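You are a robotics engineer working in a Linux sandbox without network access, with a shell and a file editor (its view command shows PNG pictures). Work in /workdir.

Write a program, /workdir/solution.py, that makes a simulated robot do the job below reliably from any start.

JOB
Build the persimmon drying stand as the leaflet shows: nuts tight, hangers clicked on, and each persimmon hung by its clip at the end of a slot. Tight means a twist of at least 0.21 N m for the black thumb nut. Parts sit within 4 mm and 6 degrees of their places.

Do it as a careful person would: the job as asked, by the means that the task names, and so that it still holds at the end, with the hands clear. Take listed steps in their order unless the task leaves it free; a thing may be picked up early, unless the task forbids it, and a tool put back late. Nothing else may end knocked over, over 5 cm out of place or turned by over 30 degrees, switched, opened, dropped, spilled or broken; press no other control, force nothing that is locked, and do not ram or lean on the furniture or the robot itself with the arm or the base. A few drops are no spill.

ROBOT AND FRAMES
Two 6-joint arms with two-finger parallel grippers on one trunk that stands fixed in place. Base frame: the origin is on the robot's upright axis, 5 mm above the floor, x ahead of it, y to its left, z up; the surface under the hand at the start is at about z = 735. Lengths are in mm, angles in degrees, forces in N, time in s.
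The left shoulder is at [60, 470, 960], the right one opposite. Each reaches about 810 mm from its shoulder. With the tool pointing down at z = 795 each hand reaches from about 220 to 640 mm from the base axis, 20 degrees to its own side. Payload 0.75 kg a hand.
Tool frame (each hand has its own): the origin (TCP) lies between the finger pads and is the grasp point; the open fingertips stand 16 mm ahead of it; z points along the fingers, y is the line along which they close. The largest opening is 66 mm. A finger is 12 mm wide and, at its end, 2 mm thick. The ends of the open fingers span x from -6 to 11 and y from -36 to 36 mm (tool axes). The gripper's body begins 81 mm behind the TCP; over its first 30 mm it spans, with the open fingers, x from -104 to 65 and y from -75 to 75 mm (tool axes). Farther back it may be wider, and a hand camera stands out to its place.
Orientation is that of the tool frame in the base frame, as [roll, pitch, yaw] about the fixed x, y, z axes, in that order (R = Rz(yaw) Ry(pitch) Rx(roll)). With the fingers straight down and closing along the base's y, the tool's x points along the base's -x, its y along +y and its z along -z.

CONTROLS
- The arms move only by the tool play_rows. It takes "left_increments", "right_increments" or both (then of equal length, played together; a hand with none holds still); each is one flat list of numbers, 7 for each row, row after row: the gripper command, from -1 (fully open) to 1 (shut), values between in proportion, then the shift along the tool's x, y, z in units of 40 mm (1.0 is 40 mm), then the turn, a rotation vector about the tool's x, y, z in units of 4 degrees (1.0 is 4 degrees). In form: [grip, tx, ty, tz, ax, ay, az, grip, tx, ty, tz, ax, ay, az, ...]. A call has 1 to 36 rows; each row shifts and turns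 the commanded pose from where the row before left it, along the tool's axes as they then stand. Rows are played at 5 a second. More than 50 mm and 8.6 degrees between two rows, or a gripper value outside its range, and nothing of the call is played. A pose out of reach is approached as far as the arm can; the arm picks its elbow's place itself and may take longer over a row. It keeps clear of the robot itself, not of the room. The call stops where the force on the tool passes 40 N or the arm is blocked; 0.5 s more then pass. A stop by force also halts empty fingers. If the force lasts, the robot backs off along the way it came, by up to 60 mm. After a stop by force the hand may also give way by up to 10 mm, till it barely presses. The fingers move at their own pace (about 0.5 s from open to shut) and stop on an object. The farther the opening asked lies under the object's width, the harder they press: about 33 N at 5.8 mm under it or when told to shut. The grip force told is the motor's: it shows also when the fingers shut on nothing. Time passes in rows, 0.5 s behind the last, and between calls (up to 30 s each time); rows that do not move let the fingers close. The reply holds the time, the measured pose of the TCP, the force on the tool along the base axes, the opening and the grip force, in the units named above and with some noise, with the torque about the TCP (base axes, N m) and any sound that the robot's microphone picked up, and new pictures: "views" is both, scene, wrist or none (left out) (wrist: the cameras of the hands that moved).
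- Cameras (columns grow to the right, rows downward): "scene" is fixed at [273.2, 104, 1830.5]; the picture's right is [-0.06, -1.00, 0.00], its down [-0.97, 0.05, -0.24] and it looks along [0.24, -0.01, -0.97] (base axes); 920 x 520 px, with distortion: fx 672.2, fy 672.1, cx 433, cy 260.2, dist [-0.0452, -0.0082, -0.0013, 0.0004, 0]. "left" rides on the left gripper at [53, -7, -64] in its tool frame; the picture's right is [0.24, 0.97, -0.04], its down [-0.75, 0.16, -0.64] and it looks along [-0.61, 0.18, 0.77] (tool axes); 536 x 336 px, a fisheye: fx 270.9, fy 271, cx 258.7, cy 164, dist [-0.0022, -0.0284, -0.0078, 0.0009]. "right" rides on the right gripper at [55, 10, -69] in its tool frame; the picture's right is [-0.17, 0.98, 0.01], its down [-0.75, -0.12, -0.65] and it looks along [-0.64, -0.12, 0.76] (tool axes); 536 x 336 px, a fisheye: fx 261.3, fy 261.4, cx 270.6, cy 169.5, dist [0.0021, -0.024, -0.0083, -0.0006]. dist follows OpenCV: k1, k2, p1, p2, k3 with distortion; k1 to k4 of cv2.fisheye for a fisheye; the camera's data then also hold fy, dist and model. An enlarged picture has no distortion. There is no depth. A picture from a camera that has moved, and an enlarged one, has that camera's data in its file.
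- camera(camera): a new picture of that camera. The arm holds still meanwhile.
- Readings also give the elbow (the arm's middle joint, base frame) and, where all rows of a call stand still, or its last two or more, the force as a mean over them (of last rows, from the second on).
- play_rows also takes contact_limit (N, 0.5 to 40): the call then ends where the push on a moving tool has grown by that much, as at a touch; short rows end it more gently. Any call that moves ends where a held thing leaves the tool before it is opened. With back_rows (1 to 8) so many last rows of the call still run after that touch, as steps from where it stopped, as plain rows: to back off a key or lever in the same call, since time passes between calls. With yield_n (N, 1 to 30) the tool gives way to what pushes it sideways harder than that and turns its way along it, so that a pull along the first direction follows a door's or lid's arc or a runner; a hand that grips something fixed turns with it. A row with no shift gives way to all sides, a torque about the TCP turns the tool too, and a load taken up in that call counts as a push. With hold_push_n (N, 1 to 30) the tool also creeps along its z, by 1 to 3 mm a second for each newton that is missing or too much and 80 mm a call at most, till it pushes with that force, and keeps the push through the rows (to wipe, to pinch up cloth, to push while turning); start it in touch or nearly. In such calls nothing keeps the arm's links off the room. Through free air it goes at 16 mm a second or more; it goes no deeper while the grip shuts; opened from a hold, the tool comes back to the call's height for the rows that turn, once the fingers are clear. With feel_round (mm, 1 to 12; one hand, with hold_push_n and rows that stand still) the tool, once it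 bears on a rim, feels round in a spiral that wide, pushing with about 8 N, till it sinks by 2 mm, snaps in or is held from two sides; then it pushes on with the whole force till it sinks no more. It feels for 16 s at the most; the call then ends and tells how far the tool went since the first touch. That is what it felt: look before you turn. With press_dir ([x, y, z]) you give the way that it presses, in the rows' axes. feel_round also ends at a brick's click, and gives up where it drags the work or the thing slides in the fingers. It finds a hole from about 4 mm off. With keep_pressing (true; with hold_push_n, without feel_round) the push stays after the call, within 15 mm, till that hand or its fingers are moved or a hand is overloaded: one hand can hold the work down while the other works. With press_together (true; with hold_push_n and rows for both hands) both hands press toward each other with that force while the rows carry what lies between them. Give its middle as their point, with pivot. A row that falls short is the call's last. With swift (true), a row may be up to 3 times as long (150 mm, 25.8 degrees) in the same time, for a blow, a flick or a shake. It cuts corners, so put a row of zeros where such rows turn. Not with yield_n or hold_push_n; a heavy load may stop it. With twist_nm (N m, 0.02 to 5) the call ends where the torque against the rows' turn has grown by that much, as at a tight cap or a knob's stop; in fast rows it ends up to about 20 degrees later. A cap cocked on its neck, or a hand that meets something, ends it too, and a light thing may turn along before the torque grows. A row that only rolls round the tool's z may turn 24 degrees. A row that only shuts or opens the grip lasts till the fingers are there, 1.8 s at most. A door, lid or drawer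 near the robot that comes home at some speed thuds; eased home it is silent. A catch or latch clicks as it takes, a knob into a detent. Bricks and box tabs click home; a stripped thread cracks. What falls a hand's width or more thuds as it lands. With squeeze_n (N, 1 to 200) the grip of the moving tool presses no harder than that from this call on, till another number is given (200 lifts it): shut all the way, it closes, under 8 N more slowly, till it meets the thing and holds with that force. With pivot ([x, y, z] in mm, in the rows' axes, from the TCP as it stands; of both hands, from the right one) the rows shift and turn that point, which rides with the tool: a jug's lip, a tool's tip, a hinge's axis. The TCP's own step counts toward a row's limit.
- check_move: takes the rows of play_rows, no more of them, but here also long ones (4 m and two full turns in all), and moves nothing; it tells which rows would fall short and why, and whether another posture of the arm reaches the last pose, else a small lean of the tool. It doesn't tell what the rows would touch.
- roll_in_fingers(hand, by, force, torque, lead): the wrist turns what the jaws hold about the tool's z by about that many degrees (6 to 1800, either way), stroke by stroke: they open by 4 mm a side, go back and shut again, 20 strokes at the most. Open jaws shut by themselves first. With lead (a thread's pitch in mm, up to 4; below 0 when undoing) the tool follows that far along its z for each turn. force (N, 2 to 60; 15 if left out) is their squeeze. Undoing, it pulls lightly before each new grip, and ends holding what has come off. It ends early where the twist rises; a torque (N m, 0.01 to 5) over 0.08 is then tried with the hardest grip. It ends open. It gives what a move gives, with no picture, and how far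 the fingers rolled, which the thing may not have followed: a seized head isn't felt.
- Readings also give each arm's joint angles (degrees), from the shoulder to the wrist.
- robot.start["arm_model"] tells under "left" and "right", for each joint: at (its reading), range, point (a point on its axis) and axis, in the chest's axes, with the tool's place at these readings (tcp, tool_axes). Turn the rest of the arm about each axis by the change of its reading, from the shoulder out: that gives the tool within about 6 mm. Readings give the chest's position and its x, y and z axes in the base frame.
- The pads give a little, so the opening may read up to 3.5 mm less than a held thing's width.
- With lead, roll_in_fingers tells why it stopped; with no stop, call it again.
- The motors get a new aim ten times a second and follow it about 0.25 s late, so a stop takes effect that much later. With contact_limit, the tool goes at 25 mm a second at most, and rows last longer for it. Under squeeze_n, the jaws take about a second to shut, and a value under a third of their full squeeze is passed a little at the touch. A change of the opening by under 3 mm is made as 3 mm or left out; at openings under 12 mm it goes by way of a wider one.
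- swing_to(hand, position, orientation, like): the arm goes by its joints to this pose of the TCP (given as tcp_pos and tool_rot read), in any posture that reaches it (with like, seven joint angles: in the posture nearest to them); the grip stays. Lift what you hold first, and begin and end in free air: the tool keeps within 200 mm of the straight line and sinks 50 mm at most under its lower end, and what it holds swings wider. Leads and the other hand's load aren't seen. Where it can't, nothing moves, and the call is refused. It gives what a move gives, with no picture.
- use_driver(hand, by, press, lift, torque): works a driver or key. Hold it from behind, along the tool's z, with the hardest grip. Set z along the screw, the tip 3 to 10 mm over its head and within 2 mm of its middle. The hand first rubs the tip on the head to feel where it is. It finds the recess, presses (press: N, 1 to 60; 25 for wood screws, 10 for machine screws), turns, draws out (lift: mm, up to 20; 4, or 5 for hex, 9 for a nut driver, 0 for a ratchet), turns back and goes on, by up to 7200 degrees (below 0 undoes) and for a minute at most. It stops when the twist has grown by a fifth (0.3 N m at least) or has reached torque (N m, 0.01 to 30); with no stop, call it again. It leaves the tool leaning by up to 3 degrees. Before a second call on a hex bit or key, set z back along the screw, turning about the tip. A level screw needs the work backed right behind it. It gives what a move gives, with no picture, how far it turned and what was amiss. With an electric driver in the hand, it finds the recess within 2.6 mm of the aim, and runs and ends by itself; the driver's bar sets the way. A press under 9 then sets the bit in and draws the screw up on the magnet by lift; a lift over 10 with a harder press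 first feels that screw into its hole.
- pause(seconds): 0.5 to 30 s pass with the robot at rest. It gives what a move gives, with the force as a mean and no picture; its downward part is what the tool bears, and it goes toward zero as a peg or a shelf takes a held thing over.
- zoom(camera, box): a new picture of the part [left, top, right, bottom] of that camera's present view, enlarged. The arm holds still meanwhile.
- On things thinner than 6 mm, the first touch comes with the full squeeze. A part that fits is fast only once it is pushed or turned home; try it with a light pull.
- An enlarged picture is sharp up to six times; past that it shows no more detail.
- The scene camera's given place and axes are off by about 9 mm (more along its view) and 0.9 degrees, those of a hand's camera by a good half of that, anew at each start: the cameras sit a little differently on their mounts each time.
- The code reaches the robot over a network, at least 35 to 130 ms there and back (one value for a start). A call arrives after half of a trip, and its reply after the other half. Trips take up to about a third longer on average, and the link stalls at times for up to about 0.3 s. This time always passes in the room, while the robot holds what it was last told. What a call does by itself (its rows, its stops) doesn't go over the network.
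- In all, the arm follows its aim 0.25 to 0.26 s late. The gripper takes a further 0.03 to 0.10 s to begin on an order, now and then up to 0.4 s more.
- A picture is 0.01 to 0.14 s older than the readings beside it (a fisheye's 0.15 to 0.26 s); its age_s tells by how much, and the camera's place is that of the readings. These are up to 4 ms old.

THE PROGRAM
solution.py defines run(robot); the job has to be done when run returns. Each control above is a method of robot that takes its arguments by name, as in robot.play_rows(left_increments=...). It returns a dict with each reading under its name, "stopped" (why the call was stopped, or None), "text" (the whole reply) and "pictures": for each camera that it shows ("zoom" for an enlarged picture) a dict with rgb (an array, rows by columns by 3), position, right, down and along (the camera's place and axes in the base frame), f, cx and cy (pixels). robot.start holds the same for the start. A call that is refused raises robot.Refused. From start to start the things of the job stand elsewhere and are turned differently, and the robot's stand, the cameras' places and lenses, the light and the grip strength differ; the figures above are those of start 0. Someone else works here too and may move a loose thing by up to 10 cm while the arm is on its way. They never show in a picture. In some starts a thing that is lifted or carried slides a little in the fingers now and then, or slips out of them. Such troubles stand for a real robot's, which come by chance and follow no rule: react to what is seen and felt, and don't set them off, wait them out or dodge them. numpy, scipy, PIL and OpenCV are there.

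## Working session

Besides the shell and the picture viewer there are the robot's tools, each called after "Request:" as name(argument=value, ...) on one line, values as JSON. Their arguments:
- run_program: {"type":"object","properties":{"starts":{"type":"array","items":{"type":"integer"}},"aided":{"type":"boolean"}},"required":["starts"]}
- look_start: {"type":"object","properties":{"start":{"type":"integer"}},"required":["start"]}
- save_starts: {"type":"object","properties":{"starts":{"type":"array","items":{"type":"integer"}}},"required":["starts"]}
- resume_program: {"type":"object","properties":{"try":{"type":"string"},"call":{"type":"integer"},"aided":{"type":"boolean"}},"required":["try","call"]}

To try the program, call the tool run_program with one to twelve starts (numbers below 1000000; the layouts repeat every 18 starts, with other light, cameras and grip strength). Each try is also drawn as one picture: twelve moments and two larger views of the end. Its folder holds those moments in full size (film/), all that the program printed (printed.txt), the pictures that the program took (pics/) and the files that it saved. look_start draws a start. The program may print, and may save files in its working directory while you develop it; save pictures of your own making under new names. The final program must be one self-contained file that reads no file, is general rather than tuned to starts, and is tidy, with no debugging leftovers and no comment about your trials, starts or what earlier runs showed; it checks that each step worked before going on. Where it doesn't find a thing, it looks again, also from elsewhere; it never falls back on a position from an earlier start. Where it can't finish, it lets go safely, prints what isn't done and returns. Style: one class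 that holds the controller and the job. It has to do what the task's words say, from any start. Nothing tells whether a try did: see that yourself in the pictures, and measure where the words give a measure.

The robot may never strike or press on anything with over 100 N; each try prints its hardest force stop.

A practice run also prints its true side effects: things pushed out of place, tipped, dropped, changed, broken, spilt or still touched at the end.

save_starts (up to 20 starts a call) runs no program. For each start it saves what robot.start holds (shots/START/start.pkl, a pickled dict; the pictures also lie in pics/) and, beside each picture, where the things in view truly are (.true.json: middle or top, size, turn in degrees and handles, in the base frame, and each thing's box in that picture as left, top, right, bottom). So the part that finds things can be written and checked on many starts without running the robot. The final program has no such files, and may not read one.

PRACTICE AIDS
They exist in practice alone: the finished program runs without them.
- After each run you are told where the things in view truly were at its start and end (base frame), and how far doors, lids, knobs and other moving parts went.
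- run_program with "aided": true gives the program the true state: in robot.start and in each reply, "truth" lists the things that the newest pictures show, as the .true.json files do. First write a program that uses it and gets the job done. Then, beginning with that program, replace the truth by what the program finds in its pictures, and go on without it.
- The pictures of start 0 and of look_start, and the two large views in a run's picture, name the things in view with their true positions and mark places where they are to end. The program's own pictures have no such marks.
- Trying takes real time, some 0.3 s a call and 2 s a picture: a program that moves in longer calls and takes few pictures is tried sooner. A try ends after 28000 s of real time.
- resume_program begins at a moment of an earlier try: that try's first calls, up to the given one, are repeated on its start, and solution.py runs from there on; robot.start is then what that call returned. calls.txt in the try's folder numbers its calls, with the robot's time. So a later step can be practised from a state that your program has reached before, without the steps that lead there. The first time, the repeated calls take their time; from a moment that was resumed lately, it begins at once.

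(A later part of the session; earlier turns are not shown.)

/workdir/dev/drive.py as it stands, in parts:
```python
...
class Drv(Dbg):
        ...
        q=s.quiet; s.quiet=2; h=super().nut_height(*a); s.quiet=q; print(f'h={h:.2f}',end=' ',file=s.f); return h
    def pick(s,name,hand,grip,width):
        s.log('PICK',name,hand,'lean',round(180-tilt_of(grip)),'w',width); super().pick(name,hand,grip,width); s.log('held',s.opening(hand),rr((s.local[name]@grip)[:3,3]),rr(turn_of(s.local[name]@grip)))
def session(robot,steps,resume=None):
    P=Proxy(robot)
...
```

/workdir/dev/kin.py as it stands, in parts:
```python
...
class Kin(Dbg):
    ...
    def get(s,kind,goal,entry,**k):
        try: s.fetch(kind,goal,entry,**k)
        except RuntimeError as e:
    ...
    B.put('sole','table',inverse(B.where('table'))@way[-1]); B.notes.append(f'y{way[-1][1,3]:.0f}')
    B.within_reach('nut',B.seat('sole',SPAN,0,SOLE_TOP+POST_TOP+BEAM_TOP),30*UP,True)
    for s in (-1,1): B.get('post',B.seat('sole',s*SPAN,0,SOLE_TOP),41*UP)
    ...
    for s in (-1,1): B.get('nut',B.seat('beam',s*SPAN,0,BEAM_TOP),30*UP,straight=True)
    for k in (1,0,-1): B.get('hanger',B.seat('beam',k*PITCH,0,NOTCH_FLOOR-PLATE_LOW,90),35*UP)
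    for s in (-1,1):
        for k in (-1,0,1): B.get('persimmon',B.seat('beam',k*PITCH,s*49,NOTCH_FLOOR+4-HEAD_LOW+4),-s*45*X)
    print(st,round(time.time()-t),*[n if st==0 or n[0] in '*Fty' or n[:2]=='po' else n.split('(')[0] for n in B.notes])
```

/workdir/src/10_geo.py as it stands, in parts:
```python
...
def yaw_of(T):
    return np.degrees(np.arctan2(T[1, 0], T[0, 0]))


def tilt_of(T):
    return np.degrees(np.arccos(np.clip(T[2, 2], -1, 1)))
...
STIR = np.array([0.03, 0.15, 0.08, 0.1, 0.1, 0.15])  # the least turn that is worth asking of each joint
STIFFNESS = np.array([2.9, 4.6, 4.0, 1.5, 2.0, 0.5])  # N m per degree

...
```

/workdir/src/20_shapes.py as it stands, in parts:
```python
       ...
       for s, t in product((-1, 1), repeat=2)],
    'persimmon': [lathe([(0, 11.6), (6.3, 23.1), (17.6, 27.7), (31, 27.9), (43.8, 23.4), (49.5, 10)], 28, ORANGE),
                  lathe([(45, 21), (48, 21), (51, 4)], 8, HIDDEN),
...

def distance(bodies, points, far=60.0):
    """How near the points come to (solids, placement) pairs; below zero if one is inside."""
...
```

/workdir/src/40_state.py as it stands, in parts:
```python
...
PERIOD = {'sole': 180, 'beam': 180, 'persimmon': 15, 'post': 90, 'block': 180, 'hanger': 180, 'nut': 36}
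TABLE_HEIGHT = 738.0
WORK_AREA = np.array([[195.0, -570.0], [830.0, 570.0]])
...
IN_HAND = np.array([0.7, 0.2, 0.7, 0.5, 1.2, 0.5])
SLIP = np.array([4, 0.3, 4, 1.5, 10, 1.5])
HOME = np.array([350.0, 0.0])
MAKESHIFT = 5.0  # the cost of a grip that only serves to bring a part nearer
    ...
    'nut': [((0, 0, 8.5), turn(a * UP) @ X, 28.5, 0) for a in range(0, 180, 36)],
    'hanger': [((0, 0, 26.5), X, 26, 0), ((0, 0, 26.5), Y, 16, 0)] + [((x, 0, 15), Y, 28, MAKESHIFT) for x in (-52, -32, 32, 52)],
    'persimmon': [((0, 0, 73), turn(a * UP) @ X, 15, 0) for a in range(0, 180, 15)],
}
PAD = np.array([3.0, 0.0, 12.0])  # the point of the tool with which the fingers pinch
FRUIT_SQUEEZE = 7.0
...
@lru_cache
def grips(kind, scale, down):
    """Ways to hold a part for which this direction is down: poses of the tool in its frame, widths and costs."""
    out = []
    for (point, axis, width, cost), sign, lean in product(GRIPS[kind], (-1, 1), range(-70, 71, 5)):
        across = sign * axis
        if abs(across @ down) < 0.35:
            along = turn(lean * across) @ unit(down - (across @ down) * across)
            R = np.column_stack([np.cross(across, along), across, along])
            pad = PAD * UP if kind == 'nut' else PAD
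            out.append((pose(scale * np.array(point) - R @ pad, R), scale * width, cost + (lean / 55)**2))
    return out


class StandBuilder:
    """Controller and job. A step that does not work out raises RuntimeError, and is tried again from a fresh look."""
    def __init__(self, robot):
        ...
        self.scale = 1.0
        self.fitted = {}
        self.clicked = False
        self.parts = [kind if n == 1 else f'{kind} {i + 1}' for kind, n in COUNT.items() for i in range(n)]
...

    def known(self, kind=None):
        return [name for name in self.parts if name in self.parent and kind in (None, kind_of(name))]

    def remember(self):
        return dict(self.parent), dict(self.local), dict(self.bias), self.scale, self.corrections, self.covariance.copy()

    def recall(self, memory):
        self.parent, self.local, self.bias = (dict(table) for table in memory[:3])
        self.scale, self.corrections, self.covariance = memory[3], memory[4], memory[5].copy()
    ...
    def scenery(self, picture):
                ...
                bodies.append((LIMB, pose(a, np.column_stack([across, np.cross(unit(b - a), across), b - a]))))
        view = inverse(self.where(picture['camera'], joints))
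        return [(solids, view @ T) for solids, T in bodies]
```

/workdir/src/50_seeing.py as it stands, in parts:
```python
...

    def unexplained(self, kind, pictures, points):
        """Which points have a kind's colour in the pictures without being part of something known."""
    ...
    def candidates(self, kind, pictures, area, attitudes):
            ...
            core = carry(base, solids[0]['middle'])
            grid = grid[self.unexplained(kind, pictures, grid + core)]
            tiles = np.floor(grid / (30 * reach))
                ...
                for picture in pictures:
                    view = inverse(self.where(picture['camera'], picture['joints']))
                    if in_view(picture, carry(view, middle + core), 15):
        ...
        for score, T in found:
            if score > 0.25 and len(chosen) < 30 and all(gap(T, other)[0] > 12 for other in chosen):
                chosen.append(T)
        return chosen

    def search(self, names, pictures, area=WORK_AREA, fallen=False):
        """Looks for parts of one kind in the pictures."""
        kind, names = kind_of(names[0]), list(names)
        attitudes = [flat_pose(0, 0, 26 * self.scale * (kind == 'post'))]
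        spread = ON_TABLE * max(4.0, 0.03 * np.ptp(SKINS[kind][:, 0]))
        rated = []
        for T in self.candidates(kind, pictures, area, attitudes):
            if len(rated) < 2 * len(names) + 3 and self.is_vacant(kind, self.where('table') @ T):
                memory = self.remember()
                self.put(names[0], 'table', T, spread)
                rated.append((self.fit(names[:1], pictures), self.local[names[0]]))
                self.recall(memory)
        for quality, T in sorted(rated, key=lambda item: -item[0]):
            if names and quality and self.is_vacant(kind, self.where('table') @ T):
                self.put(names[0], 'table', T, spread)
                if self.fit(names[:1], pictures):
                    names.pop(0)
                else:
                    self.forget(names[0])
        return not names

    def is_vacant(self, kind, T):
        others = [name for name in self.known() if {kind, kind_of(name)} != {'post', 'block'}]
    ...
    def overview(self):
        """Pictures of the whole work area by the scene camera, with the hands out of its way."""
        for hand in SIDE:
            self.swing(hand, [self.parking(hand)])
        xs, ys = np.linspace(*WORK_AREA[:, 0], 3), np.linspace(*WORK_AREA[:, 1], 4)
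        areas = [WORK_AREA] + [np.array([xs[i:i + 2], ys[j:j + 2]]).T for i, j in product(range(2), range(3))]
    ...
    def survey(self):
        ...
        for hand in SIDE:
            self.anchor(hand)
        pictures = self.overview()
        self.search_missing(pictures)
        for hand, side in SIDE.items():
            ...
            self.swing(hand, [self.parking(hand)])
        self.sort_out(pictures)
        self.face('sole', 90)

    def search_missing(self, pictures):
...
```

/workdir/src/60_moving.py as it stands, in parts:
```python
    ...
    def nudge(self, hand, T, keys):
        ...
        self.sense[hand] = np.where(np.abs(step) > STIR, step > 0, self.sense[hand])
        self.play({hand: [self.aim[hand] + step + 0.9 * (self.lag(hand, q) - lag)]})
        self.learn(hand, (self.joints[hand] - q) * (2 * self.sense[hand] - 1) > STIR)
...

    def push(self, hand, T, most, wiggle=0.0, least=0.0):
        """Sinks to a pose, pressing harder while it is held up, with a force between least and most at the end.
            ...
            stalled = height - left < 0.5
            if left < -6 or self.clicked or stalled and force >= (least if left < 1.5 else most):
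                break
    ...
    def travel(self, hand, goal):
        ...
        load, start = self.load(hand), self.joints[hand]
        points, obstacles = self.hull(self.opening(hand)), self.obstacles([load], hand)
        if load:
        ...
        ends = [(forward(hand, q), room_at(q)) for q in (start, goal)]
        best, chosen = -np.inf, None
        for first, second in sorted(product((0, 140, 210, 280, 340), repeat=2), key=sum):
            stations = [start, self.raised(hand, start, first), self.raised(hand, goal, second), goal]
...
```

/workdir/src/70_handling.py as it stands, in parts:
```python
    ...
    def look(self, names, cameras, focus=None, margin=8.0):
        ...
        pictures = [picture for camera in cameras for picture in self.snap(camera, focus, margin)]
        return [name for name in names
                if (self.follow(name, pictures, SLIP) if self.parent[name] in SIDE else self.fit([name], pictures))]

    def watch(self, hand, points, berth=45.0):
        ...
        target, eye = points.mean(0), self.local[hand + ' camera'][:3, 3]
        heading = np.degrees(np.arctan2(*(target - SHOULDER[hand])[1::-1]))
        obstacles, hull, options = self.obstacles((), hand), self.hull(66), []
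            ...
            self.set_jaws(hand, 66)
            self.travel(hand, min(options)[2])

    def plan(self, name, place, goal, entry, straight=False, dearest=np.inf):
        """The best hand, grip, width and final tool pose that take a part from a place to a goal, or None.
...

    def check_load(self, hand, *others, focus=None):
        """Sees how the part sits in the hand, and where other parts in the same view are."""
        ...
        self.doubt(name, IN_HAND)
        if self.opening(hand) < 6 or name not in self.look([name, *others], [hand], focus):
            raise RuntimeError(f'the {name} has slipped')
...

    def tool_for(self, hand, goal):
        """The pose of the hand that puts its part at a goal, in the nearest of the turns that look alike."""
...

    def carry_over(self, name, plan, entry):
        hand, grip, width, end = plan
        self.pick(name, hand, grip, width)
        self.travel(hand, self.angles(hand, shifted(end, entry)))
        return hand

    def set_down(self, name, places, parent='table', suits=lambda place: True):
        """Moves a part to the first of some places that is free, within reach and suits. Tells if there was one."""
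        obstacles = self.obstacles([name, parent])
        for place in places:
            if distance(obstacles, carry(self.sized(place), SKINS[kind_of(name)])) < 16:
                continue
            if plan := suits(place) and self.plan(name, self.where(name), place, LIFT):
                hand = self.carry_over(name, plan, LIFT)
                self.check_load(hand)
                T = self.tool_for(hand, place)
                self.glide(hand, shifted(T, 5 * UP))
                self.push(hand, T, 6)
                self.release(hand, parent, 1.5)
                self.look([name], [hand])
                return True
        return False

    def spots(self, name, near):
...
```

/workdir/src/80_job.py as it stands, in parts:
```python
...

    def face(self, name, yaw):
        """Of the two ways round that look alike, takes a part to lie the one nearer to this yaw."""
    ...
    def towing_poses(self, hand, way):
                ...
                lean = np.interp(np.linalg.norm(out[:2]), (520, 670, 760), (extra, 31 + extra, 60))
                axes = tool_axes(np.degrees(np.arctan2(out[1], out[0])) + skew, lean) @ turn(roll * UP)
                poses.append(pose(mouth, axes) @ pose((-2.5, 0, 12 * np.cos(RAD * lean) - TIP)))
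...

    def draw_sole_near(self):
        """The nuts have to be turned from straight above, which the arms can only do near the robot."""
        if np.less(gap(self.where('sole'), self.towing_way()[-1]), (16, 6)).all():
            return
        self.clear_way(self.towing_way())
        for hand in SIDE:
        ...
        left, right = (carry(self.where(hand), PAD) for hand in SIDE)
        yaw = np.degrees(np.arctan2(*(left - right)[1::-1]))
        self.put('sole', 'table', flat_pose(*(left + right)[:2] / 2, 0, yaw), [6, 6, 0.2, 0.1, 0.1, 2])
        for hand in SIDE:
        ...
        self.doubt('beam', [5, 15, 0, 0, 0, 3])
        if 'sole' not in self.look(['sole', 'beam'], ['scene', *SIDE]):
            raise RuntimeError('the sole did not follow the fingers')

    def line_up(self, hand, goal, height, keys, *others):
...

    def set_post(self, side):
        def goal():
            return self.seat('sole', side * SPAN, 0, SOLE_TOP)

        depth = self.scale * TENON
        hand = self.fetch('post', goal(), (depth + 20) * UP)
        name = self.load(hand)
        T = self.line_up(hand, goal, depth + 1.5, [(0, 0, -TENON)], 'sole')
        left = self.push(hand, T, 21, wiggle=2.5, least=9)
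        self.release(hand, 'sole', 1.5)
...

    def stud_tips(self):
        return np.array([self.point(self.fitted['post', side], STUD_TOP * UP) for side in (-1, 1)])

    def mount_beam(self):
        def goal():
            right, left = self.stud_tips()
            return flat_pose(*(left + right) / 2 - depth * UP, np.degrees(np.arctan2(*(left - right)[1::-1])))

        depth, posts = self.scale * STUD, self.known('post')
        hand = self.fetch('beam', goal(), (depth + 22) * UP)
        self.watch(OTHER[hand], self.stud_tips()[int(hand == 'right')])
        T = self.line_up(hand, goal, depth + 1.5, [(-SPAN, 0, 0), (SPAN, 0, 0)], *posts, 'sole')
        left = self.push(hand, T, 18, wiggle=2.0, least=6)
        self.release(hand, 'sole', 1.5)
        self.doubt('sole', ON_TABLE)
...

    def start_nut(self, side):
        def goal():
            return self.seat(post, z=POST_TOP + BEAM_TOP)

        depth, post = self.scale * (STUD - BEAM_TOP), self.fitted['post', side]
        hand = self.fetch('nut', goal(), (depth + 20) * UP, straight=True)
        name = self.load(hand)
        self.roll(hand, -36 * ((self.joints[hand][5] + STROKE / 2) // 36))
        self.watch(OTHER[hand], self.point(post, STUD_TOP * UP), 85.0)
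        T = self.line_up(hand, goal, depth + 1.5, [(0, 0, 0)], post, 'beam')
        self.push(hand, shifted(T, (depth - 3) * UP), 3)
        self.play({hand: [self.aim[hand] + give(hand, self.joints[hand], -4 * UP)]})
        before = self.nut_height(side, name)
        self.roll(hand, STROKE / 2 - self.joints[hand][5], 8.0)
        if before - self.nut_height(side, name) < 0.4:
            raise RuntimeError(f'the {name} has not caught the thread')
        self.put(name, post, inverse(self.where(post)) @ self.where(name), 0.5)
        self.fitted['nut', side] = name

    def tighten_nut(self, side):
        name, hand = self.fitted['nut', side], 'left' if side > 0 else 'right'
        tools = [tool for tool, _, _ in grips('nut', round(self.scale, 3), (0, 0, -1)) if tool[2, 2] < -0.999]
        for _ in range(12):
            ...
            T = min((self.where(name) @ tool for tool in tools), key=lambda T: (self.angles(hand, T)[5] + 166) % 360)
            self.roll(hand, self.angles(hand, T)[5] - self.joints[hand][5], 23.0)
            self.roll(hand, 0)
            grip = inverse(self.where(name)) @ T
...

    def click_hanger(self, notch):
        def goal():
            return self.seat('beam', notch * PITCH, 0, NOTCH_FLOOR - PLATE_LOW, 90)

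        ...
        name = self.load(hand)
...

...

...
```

```bash
cd /workdir && git init -q 2>/dev/null; cp -r src src_bak1; python3 - <<'E'
import sys; sys.path.insert(0,'tools')
from ed import *
rep("(6.3, 23.1), (17.6, 27.7), (31, 27.9), (43.8, 23.4)","(6.3, 22.8), (17.6, 27.3), (31, 27.5), (43.8, 23.1)")
# ---- state
rep("SLIP = np.array([4, 0.3, 4, 1.5, 10, 1.5])","SLIP = np.array([4, 0.3, 4, 1.5, 10, 1.5])\nJOLT = np.array([7, 7, 0.1, 0.05, 0.05, 4])")
rep("TABLE_HEIGHT = 738.0","""# How far a part that has fallen may have rolled about its x axis.
ROLLS = {'beam': (90, 180), 'persimmon': (30, 68, 90, 115), 'post': (90,), 'hanger': (90, 180), 'nut': (90, 180)}
STEPS = [('sole',), ('post', -1), ('post', 1), ('beam',), ('nut', -1), ('twist', -1), ('nut', 1), ('twist', 1),
         *(('hanger', notch) for notch in (-1, 0, 1)), *(('persimmon', notch, end) for end in (1, -1) for notch in (-1, 0, 1))]
TABLE_HEIGHT = 738.0""")
rep("""+ [((x, 0, 15), Y, 28, MAKESHIFT) for x in (-52, -32, 32, 52)],""","""+ [((x, 0, 15), Y, 28, MAKESHIFT) for x in (-52, -32, 32, 52)],""")
rep("""[((0, 0, 26.5), X, 26, 0), ((0, 0, 26.5), Y, 16, 0)] + [""","""[((0, 0, 26.5), X, 26, 0), ((0, 0, 26.5), Y, 16, 0), ((0, 0, 7), X, 36, MAKESHIFT)]
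    + [""")
fn('''
def grips(kind, scale, down):
    """Ways to hold a part for which this direction is down: poses of the tool in its frame, widths and costs."""
    out = []
    for (point, axis, width, cost), sign, lean in product(GRIPS[kind], (-1, 1), range(-70, 71, 5)):
        across = sign * axis
        if abs(across @ down) < 0.35:
            along = turn(lean * across) @ unit(down - (across @ down) * across)
            R = np.column_stack([np.cross(across, along), across, along])
            tool = pose(scale * np.array(point) - R @ (PAD * UP if kind == 'nut' else PAD), R)
            if distance([(SHAPES[kind], pose(rotation=scale * np.eye(3)))], carry(tool, hull_of(scale * width + 4)), 1) > 0:
                out.append((tool, scale * width, cost + (lean / 55)**2))
    return out
''')
rep("def distance(bodies, points, far=60.0):",'''def hull_of(opening):
    """Points all over a hand."""
    return np.concatenate([PALM_SKIN, *(points + s * opening / 2 * Y for s, points in FINGER_SKIN.items())])


def distance(bodies, points, far=60.0):''')
fn('','hull')
import glob
for f in glob.glob('src/*.py'):
    s=open(f).read(); open(f,'w').write(s.replace('self.hull(','hull_of('))
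fn('''
    def known(self, kind=None):
        return [name for name in self.parts if self.root(name) in self.parent and kind in (None, kind_of(name))]

    def root(self, name):
        """The part that lies on the table or in a hand and bears this one."""
        return self.root(self.parent[name]) if self.parent.get(name) in self.parts else name
''')
rep("        self.fitted = {}\n","        self.way_out = {hand: 60 * UP for hand in SIDE}\n        self.fitted = {}  # the steps that are done, each with its part\n")
# ---- seeing
fn('''
    def follow(self, name, pictures):
        """Fits a part that most likely is where it was, but may have slid. Gives how well, or 0."""
        memory, root = self.remember(), self.root(name)
        still = self.fit([name], pictures)
        kept = self.remember()
        self.recall(memory)
        self.doubt(root, SLIP if self.parent[root] in SIDE else JOLT)
        moved = self.fit([name], pictures, least=max(still + 0.06, 0.6))
        if not moved:
            self.recall(kept)
        return moved or still
''')
fn('''
    def coloured(self, kind, pictures, points):
        """Which points have a kind's colour in the pictures."""
        votes, views = np.zeros(len(points)), np.zeros(len(points))
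        for picture in pictures:
            there = carry(self.view(picture), points)
            like = likeness(picture, colours_at(picture, project(picture, there)[None], 2)[0], SHAPES[kind][0]['material'])
            seen = in_view(picture, there)
            votes, views = votes + seen * like, views + seen
        return votes > 0.45 * views

    def view(self, picture):
        """From the base frame to that of a picture's camera."""
        return inverse(self.where(picture['camera'], picture['joints']))

    def in_sight(self, name, picture):
        """Whether most of a part would show in a picture."""
        T = self.view(picture) @ self.sized(self.where(name))
        points = carry(T, some_of(SKINS[kind_of(name)], 80))
        own, first = (cast(bodies, unit(points))[0] for bodies in ([(SHAPES[kind_of(name)], T)], self.scenery(picture)))
        return np.mean(in_view(picture, points) & (first > np.minimum(own, np.linalg.norm(points, axis=1)) - 3)) > 0.7
''','unexplained')
rep("self.unexplained(","self.coloured(")
rep("                    view = inverse(self.where(picture['camera'], picture['joints']))","                    view = self.view(picture)")
rep("""        view = inverse(self.where(picture['camera'], joints))
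""","""        view = self.view(picture)
""")
rep("""            if score > 0.25 and len(chosen) < 30 and all(gap(T, other)[0] > 12 for other in chosen):
                chosen.append(T)
        return chosen""","""            if score > 0.25 and len(chosen) < 30 * len(attitudes) and all(
                    gap(T, other)[0] > 12 or abs(tilt_of(T) - tilt_of(other)) > 1 for other in chosen):
                chosen.append(T)
        return [T for T in chosen if self.is_vacant(kind, self.where('table') @ T)]

    def attitudes(self, kind, fallen):
        """How a kind is laid out on the table, or all the ways in which it may have fallen on the table or the sole."""
        out = [flat_pose(0, 0, self.scale * SOLE_TOP * (kind == 'post'))]
        if fallen and kind in ROLLS:
            for roll, height in list(product((0, *ROLLS[kind]), (0, SOLE_TOP)))[1 + (kind == 'post'):]:
                R = turn(roll * X)
                middle, low = R @ SHAPES[kind][0]['middle'], (SKINS[kind] @ R[2]).min()
                out.append(pose(self.scale * np.array([*-middle[:2], height - low]), R))
        return out""")
fn('''
    def search(self, names, pictures, area=WORK_AREA, fallen=False):
        """Looks for parts of one kind in the pictures. Tells if all were found."""
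        kind, names = kind_of(names[0]), list(names)
        attitudes, least = self.attitudes(kind, fallen), 0.6 if fallen else 0.5
        level = ON_TABLE * max(4.0, 0.03 * np.ptp(SKINS[kind][:, 0]))
        rated = []
        for T in self.candidates(kind, pictures, area, attitudes)[:2 * len(names) + 3 * len(attitudes)]:
            for spread, handicap in [(level, 0), (np.array([5, 5, 6, 9, 9, 6]), 0.05)][:1 + fallen]:
                memory = self.remember()
                self.put(names[0], 'table', T, spread)
                rated.append((self.fit(names[:1], pictures) - handicap, self.local[names[0]], spread))
                self.recall(memory)
        for quality, T, spread in sorted(rated, key=lambda item: -item[0]):
            if names and quality > least and self.is_vacant(kind, self.where('table') @ T):
                self.put(names[0], 'table', T, spread)
                if self.fit(names[:1], pictures):
                    names.pop(0)
                else:
                    self.forget(names[0])
        return not names
''')
rep("""        \"\"\"Pictures of the whole work area by the scene camera, with the hands out of its way.\"\"\"
        for hand in SIDE:
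            self.swing(hand, [self.parking(hand)])
""","""        \"\"\"Pictures of the whole work area by the scene camera.\"\"\"
""")
rep("""            self.anchor(hand)
        pictures = self.overview()""","""            self.anchor(hand)
            self.swing(hand, [self.parking(hand)])
        pictures = self.overview()""")
rep("""        self.sort_out(pictures)
        self.face('sole', 90)
""","""        self.sort_out(pictures)
""")
open('src/50_seeing.py','a').write('''
    def refresh(self):
        """Sees whether everything still is where it was, and finds again what is not."""
        hands = [hand for hand in SIDE if not self.load(hand)]
        for hand in hands:
            self.park(hand)
        pictures = self.overview()
        for name in self.known():
            if self.parent[name] == 'table' or self.parent[name] == 'sole' and name not in self.fitted.values():
                if name in self.known() and self.in_sight(name, pictures[0]) and not self.follow(name, pictures):
                    self.forget(name)
        for name in self.parts:
            if name not in self.parent:
                self.find(name, pictures, hands)

    def find(self, name, overview, hands):
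        """Looks from close by wherever the scene camera shows something like a lost part, and then all over the table."""
        kind, height = kind_of(name), self.where('table')[2, 3] + 20
        hints = [(T[:2, 3], 40) for T in self.candidates(kind, overview, WORK_AREA, self.attitudes(kind, True))]
        hints = [hint for i, hint in enumerate(hints) if all(np.linalg.norm(hint[0] - other) > 35 for other, _ in hints[:i])]
        for spot, reach in hints[:3] + [(np.array(xy), 130) for xy in product((290, 470), (-110, 110, -350, 350))]:
            corners = [(*spot + (reach + np.ptp(SKINS[kind]) / 2) * np.array(way), height) for way in product((-1, 0, 1), repeat=2)]
            pictures = []
            for hand in sorted(hands, key=lambda hand: -SIDE[hand] * spot[1]):
                pictures += self.snap(hand, corners, 30) if self.watch(hand, (*spot, height), 70.0) else []
            if self.search([name], pictures + overview, np.array([spot - reach, spot + reach]), fallen=True):
                return
''')
# ---- moving
rep("step + 0.9 * (self.lag(hand, q) - lag)]","step + REVERSAL * (self.lag(hand, q) - lag)]")
rep("STIFFNESS = ","REVERSAL = np.array([0.8, 0.9, 0.7, 0.8, 0.8, 0.8])  # the share of the slack that a small step back takes up\nSTIFFNESS = ")
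rep("def push(self, hand, T, most, wiggle=0.0, least=0.0):","def push(self, hand, T, most, wiggle=0.0, least=0.0, deepest=4.0):")
rep("if left < -6 or self.clicked","if left < -deepest or self.clicked")
rep("sorted(product((0, 140, 210, 280, 340), repeat=2), key=sum):","sorted(product((lowest, 210, 280, 340), repeat=2), key=sum):")
rep("""        best, chosen = -np.inf, None
        for first""","""        lowest = 150 * (gap(ends[0][0], ends[1][0])[0] > 80)
        best, chosen = -np.inf, None
        for first""")
# ---- handling
rep("""        return [name for name in names
                if (self.follow(name, pictures, SLIP) if self.parent[name] in SIDE else self.fit([name], pictures))]""",
"""        return [name for name in names if self.follow(name, pictures)]""")
rep("""from the side, between its open fingers.\"\"\"""","""from the side, between its open fingers. Tells if it could.\"\"\"""")
rep("""            self.travel(hand, min(options)[2])
""","""            self.travel(hand, min(options)[2])
        return bool(options)
""")
fn('''
    def plan(self, name, place, goal, entry, final=False):
        """The best hand, grip, width and last tool pose that take a part from a place (None: its own) to a goal, or None.

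        The part comes in by way of the goal shifted by entry. For its final move it needs a proper grip.
        """
        kind, options = kind_of(name), []
        holder = self.parent[name] if place is None and self.parent[name] in SIDE else None
        place = self.where(name) if place is None else place
        if holder:
            ways = [(inverse(self.local[name]), self.opening(holder), 0)]
        else:
            ways = grips(kind, round(self.scale, 2), tuple(-place[2, :3].round(1)))
        ways = [way for way in ways if not final or self.is_proper(kind, way[0])]
        if not ways:
            return None
        tools, widths, costs = (np.array(column) for column in zip(*ways))
        goals = goal @ np.array([flat_pose(0, 0, 0, yaw) for yaw in range(0, 360, PERIOD[kind])])
        starts, ends = place @ tools, goals[:, None] @ tools

        def stations(T, shift):
            return T, T @ BACK_OFF, shifted(T, shift)

        for hand in [holder] if holder else SIDE:
            total = costs + sum(0.3 * strain(self.angles(hand, T)) for T in stations(starts, LIFT) if not holder)
            total = total + sum(0.7 * strain(self.angles(hand, T)) for T in stations(ends, entry))
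            roll = self.angles(hand, ends)[..., 5] - self.angles(hand, starts)[..., 5]
            total += (roll / (150 if kind == 'persimmon' else 300))**4
            options += [(total[i, j], hand, i, j) for i, j in np.argwhere(np.isfinite(total))]
        obstacles, best, chosen = self.obstacles([name]), np.inf, None

        def crowding(T, j):
            room = self.room(obstacles, carry(T, hull_of(widths[j] + GAPE)))
            return np.inf if room < 0.5 else 3 / (room + 1)

        at_start = {0: 0} if holder else {}
        for total, hand, i, j in sorted(options):
            if total > best - 0.8:
                break
            if j not in at_start:
                at_start[j] = crowding(starts[j], j)
            total += at_start[j]
            total += crowding(ends[i, j], j) if total < best else 0
            if total < best:
                best, chosen = total, (hand, tools[j], widths[j], ends[i, j])
        return chosen

    def is_proper(self, kind, grip):
        """A nut has to lie on the axis of the wrist that turns it, and a hanger has to be pressed by its knob."""
        x, y, z = carry(grip, PAD * UP) / self.scale
        if kind == 'nut':
            return tilt_of(grip) > 176.5 and np.hypot(x, y) < 2.2 and 5.5 < z < 14
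        return kind != 'hanger' or z > PLATE_TOP
''')
fn('''
    def grasp(self, name, hand, grip, width):
        """Closes a hand on a part."""
        self.park(OTHER[hand])
        self.set_jaws(hand, width + GAPE)
        self.travel(hand, self.angles(hand, self.where(name) @ grip @ BACK_OFF))
        self.doubt(name, 1.5 * ON_TABLE)
        if not self.look([name], [hand]):
            self.forget(name)
            raise RuntimeError(f'the {name} is not where it was')
        T = self.where(name) @ grip
        if gap(self.where(hand), T @ BACK_OFF)[0] > 6:
            self.glide(hand, T @ BACK_OFF)
        self.glide(hand, T @ pose(-5 * UP))
        self.settle(hand, T)
        self.set_jaws(hand, 0, FRUIT_SQUEEZE if kind_of(name) == 'persimmon' else 200)
        if not -5 < self.opening(hand) - width < 3:
            self.let_go(hand, width)
            self.forget(name)
            raise RuntimeError(f'the fingers did not close on the {name}')
        held = inverse(self.where(hand)) @ self.where(name)
        held[1, 3] -= (held @ grip)[1, 3]
        self.put(name, hand, held, 1.0)
''','pick')
rep("def check_load(self, hand, *others, focus=None):","def check_load(self, hand, *others):")
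rep("self.look([name, *others], [hand], focus):","self.look([name, *others], [hand]):")
fn('''
    def release(self, hand, parent, *others):
        """Leaves the held part where it is, as a piece of its parent, and sees that it stays there."""
        name = self.load(hand)
        self.put(name, parent, inverse(self.where(parent)) @ self.where(name), 1.8)
        self.way_out[hand] = 60 * UP
        self.let_go(hand, self.opening(hand))
        self.doubt('sole', ON_TABLE)
        if name not in self.look([name, *others], [*SIDE, 'scene']):
            self.forget(name)
            raise RuntimeError(f'the {name} has not stayed where it was put')
''')
fn('''
    def nearest(self, name, goal):
        """Of the poses at a goal that look alike, the one nearest to a part's own."""
        off = yaw_of(inverse(goal) @ self.where(name))
        return goal @ flat_pose(0, 0, 0, off - wrap(off, PERIOD[kind_of(name)]))

    def tool_for(self, hand, goal):
        """The pose of the hand that puts its part at a goal."""
        name = self.load(hand)
        return self.nearest(name, goal) @ inverse(self.local[name])
''','tool_for')
fn('''
    def carry_over(self, name, plan, entry):
        hand, grip, width, end = plan
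        if self.load(hand) != name:
            self.grasp(name, hand, grip, width)
            self.glide(hand, shifted(self.where(hand), LIFT), 8.0)
            self.check_load(hand)
        self.park(OTHER[hand])
        self.travel(hand, np.clip(self.angles(hand, shifted(end @ inverse(self.local[name] @ grip), entry)), *STOPS))
        return hand
''')
fn('''
    def set_down(self, name, places, parent='table', suits=lambda place: True):
        """Moves a part to the first of some places that is free, within reach and suits. Tells if there was one."""
        obstacles = self.obstacles([name, parent])
        for place in places:
            if distance(obstacles, carry(self.sized(place), SKINS[kind_of(name)])) < 16:
                continue
            if plan := suits(place) and self.plan(name, None, place, LIFT):
                hand = self.carry_over(name, plan, LIFT)
                self.look([name], [hand])
                T = self.tool_for(hand, place)
                self.glide(hand, shifted(T, 6 * UP))
                self.push(hand, T, 3 if kind_of(name) == 'persimmon' else 6)
                self.release(hand, parent)
                return True
        return False
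''')
fn('''
    def within_reach(self, kind, goal, entry, spoken_for=()):
        """A loose part of a kind, and the plan that takes it to a goal. It is set down nearer if need be."""
        loose = [name for name in self.known(kind) if name not in (*self.fitted.values(), *spoken_for)]
        loose.sort(key=lambda name: gap(self.where(name), goal)[0] + 10 * tilt_of(self.where(name)))
        loose = [name for name in loose if self.parent[name] in SIDE] or loose
        if not loose:
            raise RuntimeError(f'no {kind} is to be seen')
        for name in loose:
            if plan := self.plan(name, None, goal, entry, final=True):
                return name, plan
        name = loose[0]

        def final_plan(place=None):
            return self.plan(name, place, goal, entry, final=True)

        spots = self.spots(name, (self.where(name) + goal)[:3, 3] / 2)
        if not self.set_down(name, spots, suits=final_plan):
            self.set_down(name, [self.seat('sole', 0, y, SOLE_TOP) for y in (-40, 40)], 'sole')
            self.set_down(name, spots, suits=final_plan)
        if plan := final_plan():
            return name, plan
        raise RuntimeError(f'the {name} cannot be brought to its place')
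''')
fn('''
    def fetch(self, step, entry):
        """Brings a loose part to the place of a step, shifted by entry. Gives the part and the hand that holds it."""
        name, plan = self.within_reach(step[0], self.place(*step), entry)
        return name, self.carry_over(name, plan, entry)
''')
# ---- job
rep('''    def face(self, name, yaw):''','''    def place(self, kind, index=0, end=0):
        """Where the leaflet wants the part of a step."""
        if kind == 'post':
            return self.seat('sole', index * SPAN, 0, SOLE_TOP)
        if kind == 'beam':
            right, left = (self.point(self.fitted['post', side], STUD_TOP * UP) for side in (-1, 1))
            return flat_pose(*(left + right) / 2 - self.scale * STUD * UP, heading_of(left - right))
        if kind == 'nut':
            return self.seat(self.fitted['post', index], z=POST_TOP + BEAM_TOP)
        if kind == 'hanger':
            return self.seat('beam', index * PITCH, 0, NOTCH_FLOOR - PLATE_LOW, 90)
        return self.seat(self.fitted['hanger', index], end * (SLOT_END + STEM), 0, PLATE_TOP - HEAD_LOW)

    def confirm(self, step, name):
        """Counts a step as done if its part is seen to sit in its place."""
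        place = self.nearest(name, self.place(*step))
        shift, angle = gap(self.where(name) @ pose(KEYS[step[0]][0]), place @ pose(KEYS[step[0]][0]))
        if shift > 2.8 or (angle if step[0] != 'persimmon' else tilt_of(self.where(name))) > 5:
            raise RuntimeError(f'the {name} is {shift:.1f} mm and {angle:.0f} degrees off its place')
        self.fitted[step] = name

    def face(self, name, yaw):''')
rep('''def tilt_of(T):''','''def heading_of(v):
    return np.degrees(np.arctan2(v[1], v[0]))


def tilt_of(T):''')
rep("    return np.degrees(np.arctan2(T[1, 0], T[0, 0]))","    return heading_of(T[:, 0])")
rep("np.degrees(np.arctan2(*(target - SHOULDER[hand])[1::-1]))","heading_of(target - SHOULDER[hand])")
rep("np.degrees(np.arctan2(out[1], out[0]))","heading_of(out)")
rep("""        yaw = np.degrees(np.arctan2(*(left - right)[1::-1]))
        self.put('sole', 'table', flat_pose(*(left + right)[:2] / 2, 0, yaw),""","""        self.put('sole', 'table', flat_pose(*(left + right)[:2] / 2, 0, heading_of(left - right)),""")
rep("PAD = np.array(","""# The points of each part that have to meet what bears it.
KEYS = {'post': [(0, 0, -TENON)], 'beam': [(-SPAN, 0, 0), (SPAN, 0, 0)], 'nut': [(0, 0, 0)],
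        'hanger': [(0, -14, 0), (0, 14, 0)], 'persimmon': [(0, 0, HEAD_LOW - 6)]}
PAD = np.array(""")
rep("""        \"\"\"The nuts have to be turned from straight above, which the arms can only do near the robot.\"\"\"
        if np.less(gap(self.where('sole'), self.towing_way()[-1]), (16, 6)).all():
            return
""","""        \"\"\"Draws the sole toward the robot with a hand in each socket.\"\"\"
""")
rep("def draw_sole_near(self):","def tow(self):")
rep("""        if 'sole' not in self.look(['sole', 'beam'], ['scene', *SIDE]):
            raise RuntimeError('the sole did not follow the fingers')
""","""        if 'sole' not in self.look(['sole', *self.known('beam')], ['scene', *SIDE]):
            raise RuntimeError('the sole did not follow the fingers')

    def lay_out(self):
        \"\"\"A nut has to be turned from straight above, which an arm can only do near by: brings sole and nuts there.\"\"\"
        self.face('sole', 90)
        if np.greater(gap(self.where('sole'), self.towing_way()[-1]), (16, 6)).any():
            self.tow()
        nuts = []
        for side in (-1, 1):
            goal = self.seat('sole', side * SPAN, 0, SOLE_TOP + POST_TOP + BEAM_TOP)
            nuts.append(self.within_reach('nut', goal, 30 * UP, nuts)[0])
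        self.fitted['sole',] = 'sole'
""")
fn('''
    def line_up(self, hand, step, height, *others):
        """Brings the held part to a height over its place by sight of it and of others. Gives the hand's last pose."""
        name, keys = self.load(hand), KEYS[step[0]]
        self.doubt('sole', ON_TABLE)
        self.check_load(hand, *others)
        self.glide(hand, shifted(self.tool_for(hand, self.place(*step)), (height + 7) * UP))
        self.doubt(name, 0.3 * IN_HAND)
        seen = [part for key in keys
                for part in self.look([name, *others], [hand, OTHER[hand]], self.point(name, key) - np.outer((0, 20), UP), 25)]
        if not set(seen) & set(others):
            raise RuntimeError(f'the place for the {name} is not to be seen')
        T = self.tool_for(hand, self.place(*step))
        self.creep(hand, shifted(T, height * UP), carry(self.sized(self.local[name]), keys))
        return T
''')
fn('''
    def set_post(self, side):
        step, depth = ('post', side), self.scale * TENON
        name, hand = self.fetch(step, (depth + 20) * UP)
        if self.push(hand, self.line_up(hand, step, depth + 1.5, 'sole'), 21, wiggle=2.5, least=12) > 3:
            raise RuntimeError(f'the {name} does not go into its socket')
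        self.release(hand, 'sole', 'sole')
        self.confirm(step, name)
''')
fn('','stud_tips')
fn('''
    def mount_beam(self):
        step, depth, posts = ('beam',), self.scale * STUD, self.known('post')
        name, hand = self.fetch(step, (depth + 22) * UP)
        self.watch(OTHER[hand], self.point(self.fitted['post', -SIDE[hand]], STUD_TOP * UP))
        if self.push(hand, self.line_up(hand, step, depth + 1.5, *posts, 'sole'), 18, wiggle=2.0, least=9) > 3:
            raise RuntimeError('the beam does not go over the studs')
        self.release(hand, 'sole', 'sole', *posts)
        self.face(name, 90)
        self.confirm(step, name)
''')
fn('''
    def start_nut(self, side):
        step, depth, post = ('nut', side), self.scale * (STUD - BEAM_TOP), self.fitted['post', side]
        name, hand = self.fetch(step, (depth + 20) * UP)
        self.roll(hand, -36 * ((self.joints[hand][5] + STROKE / 2) // 36))
        self.watch(OTHER[hand], self.point(post, STUD_TOP * UP), 85.0)
        T = self.line_up(hand, step, depth + 1.5, post, 'beam')
        if not self.is_proper('nut', inverse(self.local[name])):
            raise RuntimeError(f'the {name} is askew in the fingers')
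        self.push(hand, shifted(T, (depth - 3) * UP), 3)
        self.play({hand: [self.aim[hand] + give(hand, self.joints[hand], -4 * UP)]})
        before = self.nut_height(side, name)
        self.roll(hand, STROKE / 2 - self.joints[hand][5], 8.0)
        if before - self.nut_height(side, name) < 0.4:
            raise RuntimeError(f'the {name} has not caught the thread')
        self.put(name, post, inverse(self.where(post)) @ self.where(name), 0.5)
        self.fitted[step] = name
''')
rep("grips('nut', round(self.scale, 3), (0, 0, -1)) if tool[2, 2] < -0.999]","grips('nut', round(self.scale, 2), (0, 0, -1)) if self.is_proper('nut', tool)]")
rep("""            self.roll(hand, self.angles(hand, T)[5] - self.joints[hand][5], 23.0)
""","""            if gap(self.where(hand), T)[0] > 10:
                self.watch(OTHER[hand], self.point(name, (0, 0, 0)), 85.0)
                self.travel(hand, self.angles(hand, T @ BACK_OFF))
                self.nut_height(side, name)
                self.glide(hand, T)
            self.roll(hand, self.angles(hand, T)[5] - self.joints[hand][5], 23.0)
""")
fn('''
    def click_hanger(self, notch):
        step, depth = ('hanger', notch), self.scale * (PLATE_LOW + BEAM_TOP - NOTCH_FLOOR)
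        name, hand = self.fetch(step, (depth + 20) * UP)
        self.watch(OTHER[hand], carry(self.place(*step), PLATE_LOW * UP))
        self.push(hand, self.line_up(hand, step, depth, 'beam'), 30, wiggle=2.0, least=30, deepest=6)
        if not self.clicked:
            raise RuntimeError(f'the {name} has not clicked')
        self.release(hand, 'beam', 'beam')
        self.face(name, 0)
        self.confirm(step, name)
''')
fn('''
    def hang_persimmon(self, notch, end):
        step, hanger = ('persimmon', notch, end), self.fitted['hanger', notch]
        out = end * self.where(hanger)[:3, 0]
        entry = self.scale * (68 * out + 30 * UP)
        name, plan = self.within_reach('persimmon', self.place(*step), entry)
        hand, stations = plan[0], [(40, 5), (24, 5), (6, 4), (-0.8, 1.5)]
        if self.parent[name] == hanger:
            self.grasp(name, *plan[:3])
            stations = [(-1.8, 1.5)]
        else:
            self.carry_over(name, plan, entry)
        self.way_out[hand] = 45 * out
        self.watch(OTHER[hand], self.point(hanger, [(end * x, 0, PLATE_TOP) for x in (SLOT_END, HANGER_END)]), 90.0)
        for way, height in stations:
            self.doubt('sole', 0.5 * ON_TABLE)
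            self.doubt(name, IN_HAND)
            focus = np.vstack([self.point(name, SKINS['persimmon']), self.point(hanger, (0, 0, PLATE_TOP))])
            if len(self.look([name, hanger], SIDE, focus, 15)) < 2 and way > 30:
                raise RuntimeError(f'the {name} or its slot is not to be seen')
            T = shifted(self.tool_for(hand, self.place(*step)), way * out + height * UP)
            if way > 30:
                self.glide(hand, T)
            else:
                self.creep(hand, T, carry(self.sized(self.local[name]), KEYS['persimmon']), out, 1.5)
        self.release(hand, hanger, hanger)
        self.confirm(step, name)

    def withdraw(self, hand):
        """Takes a hand out of the work. It keeps a part only if that is seen to be well in its fingers."""
        self.anchor(hand)
        name, gripping = self.load(hand), self.jaws[hand] > 0.99 and self.opening(hand) > 6
        if name and not gripping:
            self.forget(name)
        if gripping and not name:
            self.set_jaws(hand, self.opening(hand) + GAPE)
        way, self.way_out[hand] = self.way_out[hand], 60 * UP
        if self.where(hand)[2, 3] < TABLE_HEIGHT + 230:
            self.glide(hand, shifted(self.where(hand), way if self.load(hand) else 60 * UP), 8.0)

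    def recover(self, keep):
        """Gets the hands clear and the parts known again. Unless told to keep it, sets down what is held."""
        for hand in SIDE:
            self.withdraw(hand)
        for hand in SIDE:
            if name := self.load(hand):
                self.watch(OTHER[hand], self.point(name, (0, 0, 0)), 90.0)
                self.doubt(name, SLIP)
                if not self.look([name], SIDE) or not keep and kind_of(name) != 'post':
                    self.set_down(name, self.spots(name, self.where(name)[:3, 3]))
        self.refresh()

    def build(self):
        actions = dict(sole=self.lay_out, post=self.set_post, beam=self.mount_beam, nut=self.start_nut,
                       twist=self.tighten_nut, hanger=self.click_hanger, persimmon=self.hang_persimmon)
        if not self.known():
            self.survey()
        for step in STEPS:
            for attempt in range(5):
                if step in self.fitted:
                    break
                try:
                    if attempt:
                        self.recover(keep=attempt % 2)
                    elif step == STEPS[0]:
                        self.refresh()
                    actions[step[0]](*step[1:])
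                except (RuntimeError, self.robot.Refused) as trouble:
                    self.report(trouble)
            if step not in self.fitted:
                break
            self.done(step)
        for hand in SIDE:
            self.park(hand)

    def report(self, trouble):
        print(trouble)

    def done(self, step):
        pass
''')
E
python3 - <<'E'
s=open('/workdir/dev/drive.py').read()
a=s.index('    def pick(');b=s.index('def session')
s=s[:a]+'''    def grasp(s,name,hand,grip,width):
        s.log('GRASP',name,hand,'lean',round(180-tilt_of(grip)),'w',width,rr(s.where(name)[:3,3],0)); super().grasp(name,hand,grip,width)
    def report(s,t): s.log('TROUBLE',t); s.ck('trouble%d'%s.robot.n)
    def done(s,step):
        if step not in s.__dict__.setdefault('logged',[]): s.logged.append(step); s.ck('_'.join(map(str,step)))
    def survey(s):
        s.keep=True; s.pics=[]; q=s.quiet; s.quiet=1; super().survey(); s.quiet=q; s.save('survey.pkl'); s.pics=[]
        E=s.compare(); m=np.median([e for _,e in E if e is not None] or [np.zeros(5)],0)
        s.log('SURVEY',len(s.known()),round(s.scale,3),rr(m),*[n+(rr(e-m) if e is not None else ' MISSING') for n,e in E if e is None or np.abs(e-m).max()>3.5]); s.ck('survey')
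    def confirm(s,step,name):
        P=s.nearest(name,s.place(*step)); s.log('CONFIRM',step,rr(carry(s.where(name),KEYS[step[0]][0])-carry(P,KEYS[step[0]][0])),rr(turn_of(inverse(P)@s.where(name)))); super().confirm(step,name)
    def find(s,name,overview,hands):
        s.log('FIND',name); super().find(name,overview,hands)
        s.log('FOUND',name,*((rr(s.where(name)[:3,3]),tilt_of(s.where(name)),*[rr(e) for _,e in s.compare([name])]) if name in s.parent else ['NOT']))
    def search(s,names,pictures,*a,**k):
        if k.get('fallen'): pickle.dump((s.remember(),names,[{k:v for k,v in p.items() if k!='blurred'} for p in pictures],a),open(f"se_{pictures[0]['id']:03d}.pkl",'wb'))
        q=s.quiet; s.quiet=max(q,1); r=super().search(names,pictures,*a,**k); s.quiet=q; return r
    def refresh(s):
        q=s.quiet; s.quiet=max(q,1); super().refresh(); s.quiet=q; s.log('refreshed')
'''+s[b:]
open('/workdir/dev/drive.py','w').write(s)
k=open('/workdir/dev/kin.py').read()
k=k.replace("try: s.fetch(kind,goal,entry,**k)","try: s.carry_over(*s.within_reach(kind,goal,entry),entry)").replace("    B.within_reach('nut',B.seat('sole',SPAN,0,SOLE_TOP+POST_TOP+BEAM_TOP),30*UP,True)","    nuts=[]\n    for s in (-1,1): nuts.append(B.within_reach('nut',B.seat('sole',s*SPAN,0,SOLE_TOP+POST_TOP+BEAM_TOP),30*UP,nuts)[0])")
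k=k.replace("for k in (1,0,-1): B.get('hanger'","for k in (-1,0,1): B.get('hanger'").replace("-s*45*X)","-s*68*X+30*UP)")
open('/workdir/dev/kin.py','w').write(k)
E
cd dev; (python3 kin.py 0 1 2 3 4 5 6 7 8 > /tmp/k1 2>&1 & python3 kin.py 9 10 11 12 13 14 15 16 17 > /tmp/k2 2>&1; wait); cat /tmp/k1 /tmp/k2 | cut -c1-330
```

```text
0 22 *nuR5(81,55>88,55) *haR15(103,58>107,56) *peL15(95,69>117,60) *beL15(84,40>61,56) tow4/0.2/30 tow22/0.6/21 y0 *nuR15(85,61>63,58) *nuL20(66,55>62,54) poR10(58,65>103,47) poR35(66,37>49,46) beR15(87,41>71,62) nuL30(68,50>40,58) nuR40(96,43>50,51) haR15(107,56>90,57) haR15(91,36>69,65) haR30(66,41>63,53) peL40(112,75>65,45) p
1 13 *nuR15(94,62>106,56) *nuR15(79,62>114,52) *beL30(97,27>47,60) tow19/0.3/24 tow39/0.7/24 y0 *nuR25(97,68>43,51) poR10(64,63>88,68) poR35(67,43>50,46) beL15 nuL40 nuR35 haR15 haR15 haR25 peL40 peL25 peL15 peL25 peL15 peL15
2 13 *nuR20(68,45>74,45) *beL20(84,36>48,67) tow19/0.3/30 tow31/0.7/30 y0 *nuR25(75,55>44,49) poR20(50,57>107,41) poR35(43,45>54,43) beL15 nuR25 nuR40 haR10 haR15 haR30 peL35 peL25 peL25 peL25 peL15 peL5
3 13 *peL5(79,58>80,58) *peL10(91,66>98,64) *beR25(94,21>51,52) tow43/1.1/22 tow10/0.2/30 y0 *nuR25(93,62>43,51) poR5(86,65>91,62) poR35(94,48>57,42) beR15 nuR25 nuR40 haR15 haR15 haR25 peL35 peL25 peL15 peL20 peL35 peL30
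4 13 *peL10(64,60>71,56) *peL0(79,63>86,59) *peL15(92,67>113,61) *beR30(87,49>52,61) tow23/0.4/29 tow19/0.3/24 y0 *nuR30(87,47>54,39) poR20(46,58>106,42) poR40(49,34>62,37) beL15 nuR25 nuR40 haR10 haR15 *haR35(42,54>69,61) haR25 peL35 peL25 peL15 peL20 peL15 peL5
5 14 *nuR15(100,60>106,57) *nuR20(89,58>110,59) *peL20(55,54>63,51) *peL5(92,63>95,62) *beR30(78,35>54,48) tow23/0.4/21 tow6/0.3/22 y0 *nuR20(103,61>35,58) poR5(80,62>93,63) poR35(72,62>50,46) beL15 nuL40 nuR40 haR15 haR15 haR25 peL40 peL25 peL15 peL20 peL15 peL15
6 14 *nuR15(78,61>101,59) *haR15(96,61>105,57) *beL15(63,55>62,57) tow6/0.2/30 tow25/0.4/24 y0 *nuR30(102,62>46,49) poR0(73,67>94,57) poR35(60,70>58,41) beL15 nuR30 nuR35 haR10 haR10 haR25 peL35 peL25 peL20 peL20 peL20 peL20
7 14 *nuR15(91,62>95,61) *peL25(58,46>66,46) *peL5(81,59>85,58) *peL15(93,68>107,64) *beR30(77,32>52,51) tow22/0.4/30 tow15/0.3/15 y30 *nuR25(97,61>44,49) poR0(77,65>90,59) poR45(82,55>52,36) beL10 nuL40 nuR35 haR15 haR15 haR30 peL35 peL20 peL15 peL20 peL10 peL10
8 14 *nuR5(77,59>94,53) *peL10(95,66>106,61) *beL30(78,38>51,51) tow15/0.2/25 tow49/1.3/21 y0 *nuR30(83,76>45,50) poR5(67,68>92,62) poR35(59,64>53,44) beL15 nuR30 nuR40 haR10 haR15 haR30 peL40 peL25 peL15 peL25 peL15 peL15
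9 20 *peL15(104,67>112,63) *peL10(88,65>104,62) *beL30(84,38>52,53) tow16/0.3/26 tow41/0.9/16 y30 *nuR20(89,66>57,59) *nuL20(76,51>66,50) poR10(61,66>83,69) poR45(68,50>50,37) beL10 nuL40 nuR40 haR10 haR20 haR35 peL40 peL20 peL15 peL15 peL10 peL10
10 14 *nuR15(89,58>101,58) *peL10(87,65>108,59) *beL30(86,27>53,47) tow13/0.2/20 tow23/0.4/29 y0 *nuR25(94,68>42,51) poR20(49,58>79,79) poR40(48,37>58,38) beL15 nuL40 nuR35 haR15 haR15 haR30 peL40 peL25 peL15 peL20 peL15 peL5
11 21 *nuR20(93,66>106,60) *peL30(54,43>66,45) *peL10(65,60>87,53) *peL10(78,65>105,60) *beR25(91,28>58,52) tow32/0.6/23 tow10/0.2/22 y0 *nuR20(106,60>67,55) *nuL15(62,60>65,51) poR5(87,59>93,62) poR35(86,51>50,46) beL15 nuL40 nuR40 haR15 haR15 haR25 peL40 peL25 peL20 peL20 peL10 peL25
12 12 *haR15(97,62>101,60) *beL35(67,45>45,56) tow21/0.3/30 tow55/1.3/8 y30 *nuR30(90,54>53,40) poR10(61,66>94,51) poR40(69,50>51,40) beL10 nuR25 nuR40 haR15 haR15 haR25 peL30 peL20 peL10 peL20 peL15 peL5
13 12 *peL10(105,62>94,67) *beL25(79,38>55,51) tow9/0.2/29 tow43/1.1/24 y30 *nuR20(97,57>37,57) poR5(63,68>92,56) poR45(58,65>53,36) beL10 nuL35 nuR35 haR20 haR20 haR30 peL35 peL25 peL15 peL25 peL10 peL10
14 14 *nuR10(86,59>101,54) *nuR10(76,52>69,55) *peL10(104,62>99,64) *peL20(113,67>115,66) *beL5(86,49>77,57) tow0/0.2/30 tow57/1.2/10 y30 *nuR25(80,43>43,51) poR20(48,62>101,45) poR45(55,37>50,37) beL10 nuL40 nuR35 haR15 haR20 haR30 peL40 peL25 peL15 peL15 peL15 peL10
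15 15 *nuR0(77,56>89,50) *nuR10(86,53>96,56) *peL15(102,65>109,62) *beL20(89,37>53,62) tow15/0.3/21 tow36/0.9/27 y0 *nuR30(77,81>54,39) poR10(68,60>85,68) poR30(70,42>50,49) beL15 nuR25 nuR35 haR10 haR15 haR45 peL40 peL20 peL20 peL20 peL10 peL5
16 14 *nuR15(87,64>101,59) *peL10(97,66>102,64) *beR30(74,39>51,51) tow21/0.3/23 tow8/0.3/20 y0 *nuR25(89,65>45,49) poR5(72,66>92,63) poR35(63,64>52,45) beL15 nuL40 nuR40 haR15 haR15 haR25 peL40 peL25 peL15 peL25 peL10 peL15
17 20 *nuR0(79,55>71,59) *nuR15(85,48>101,58) *peL20(100,71>116,64) *beL20(69,45>56,57) tow10/0.2/24 tow48/1.2/15 y0 *nuR15(102,56>63,58) *nuL20(66,55>72,40) poR15(54,62>84,73) poR35(52,47>49,46) beR15 nuL30 nuR35 haR10 haR15 haR30 peL40 peL25 peL20 peL20 peL15 peL5  File "<stdin>", line 90
    return chosen""","""            if score > 0.25 and len(chosen) < 30 * len(attitudes) and all(
                     ^^^^^^^^^^^^^^^^^^^^^^^^^^^^^^^^^^^^^^^^^^^^^^^^^^^^^^^^^^^^^^^^^^^^^^^^^^^^^
SyntaxError: invalid syntax. Perhaps you forgot a comma?
```

```bash
ls -t /tmp/bash_jobs.$UID/ | head -3; d=/tmp/bash_jobs.$UID/$(ls -t /tmp/bash_jobs.$UID/ | sed -n 2p); ls -la $d; grep -l "def withdraw" -r /tmp 2>/dev/null | head
```

```text
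b2c6b8f0c651
total 12
drwx------ 3 agent agent 4096 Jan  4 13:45 .
drwxrwxrwt 5 root  root  4096 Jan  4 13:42 ..
drwx------ 2 agent agent 4096 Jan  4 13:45 b2c6b8f0c651
```

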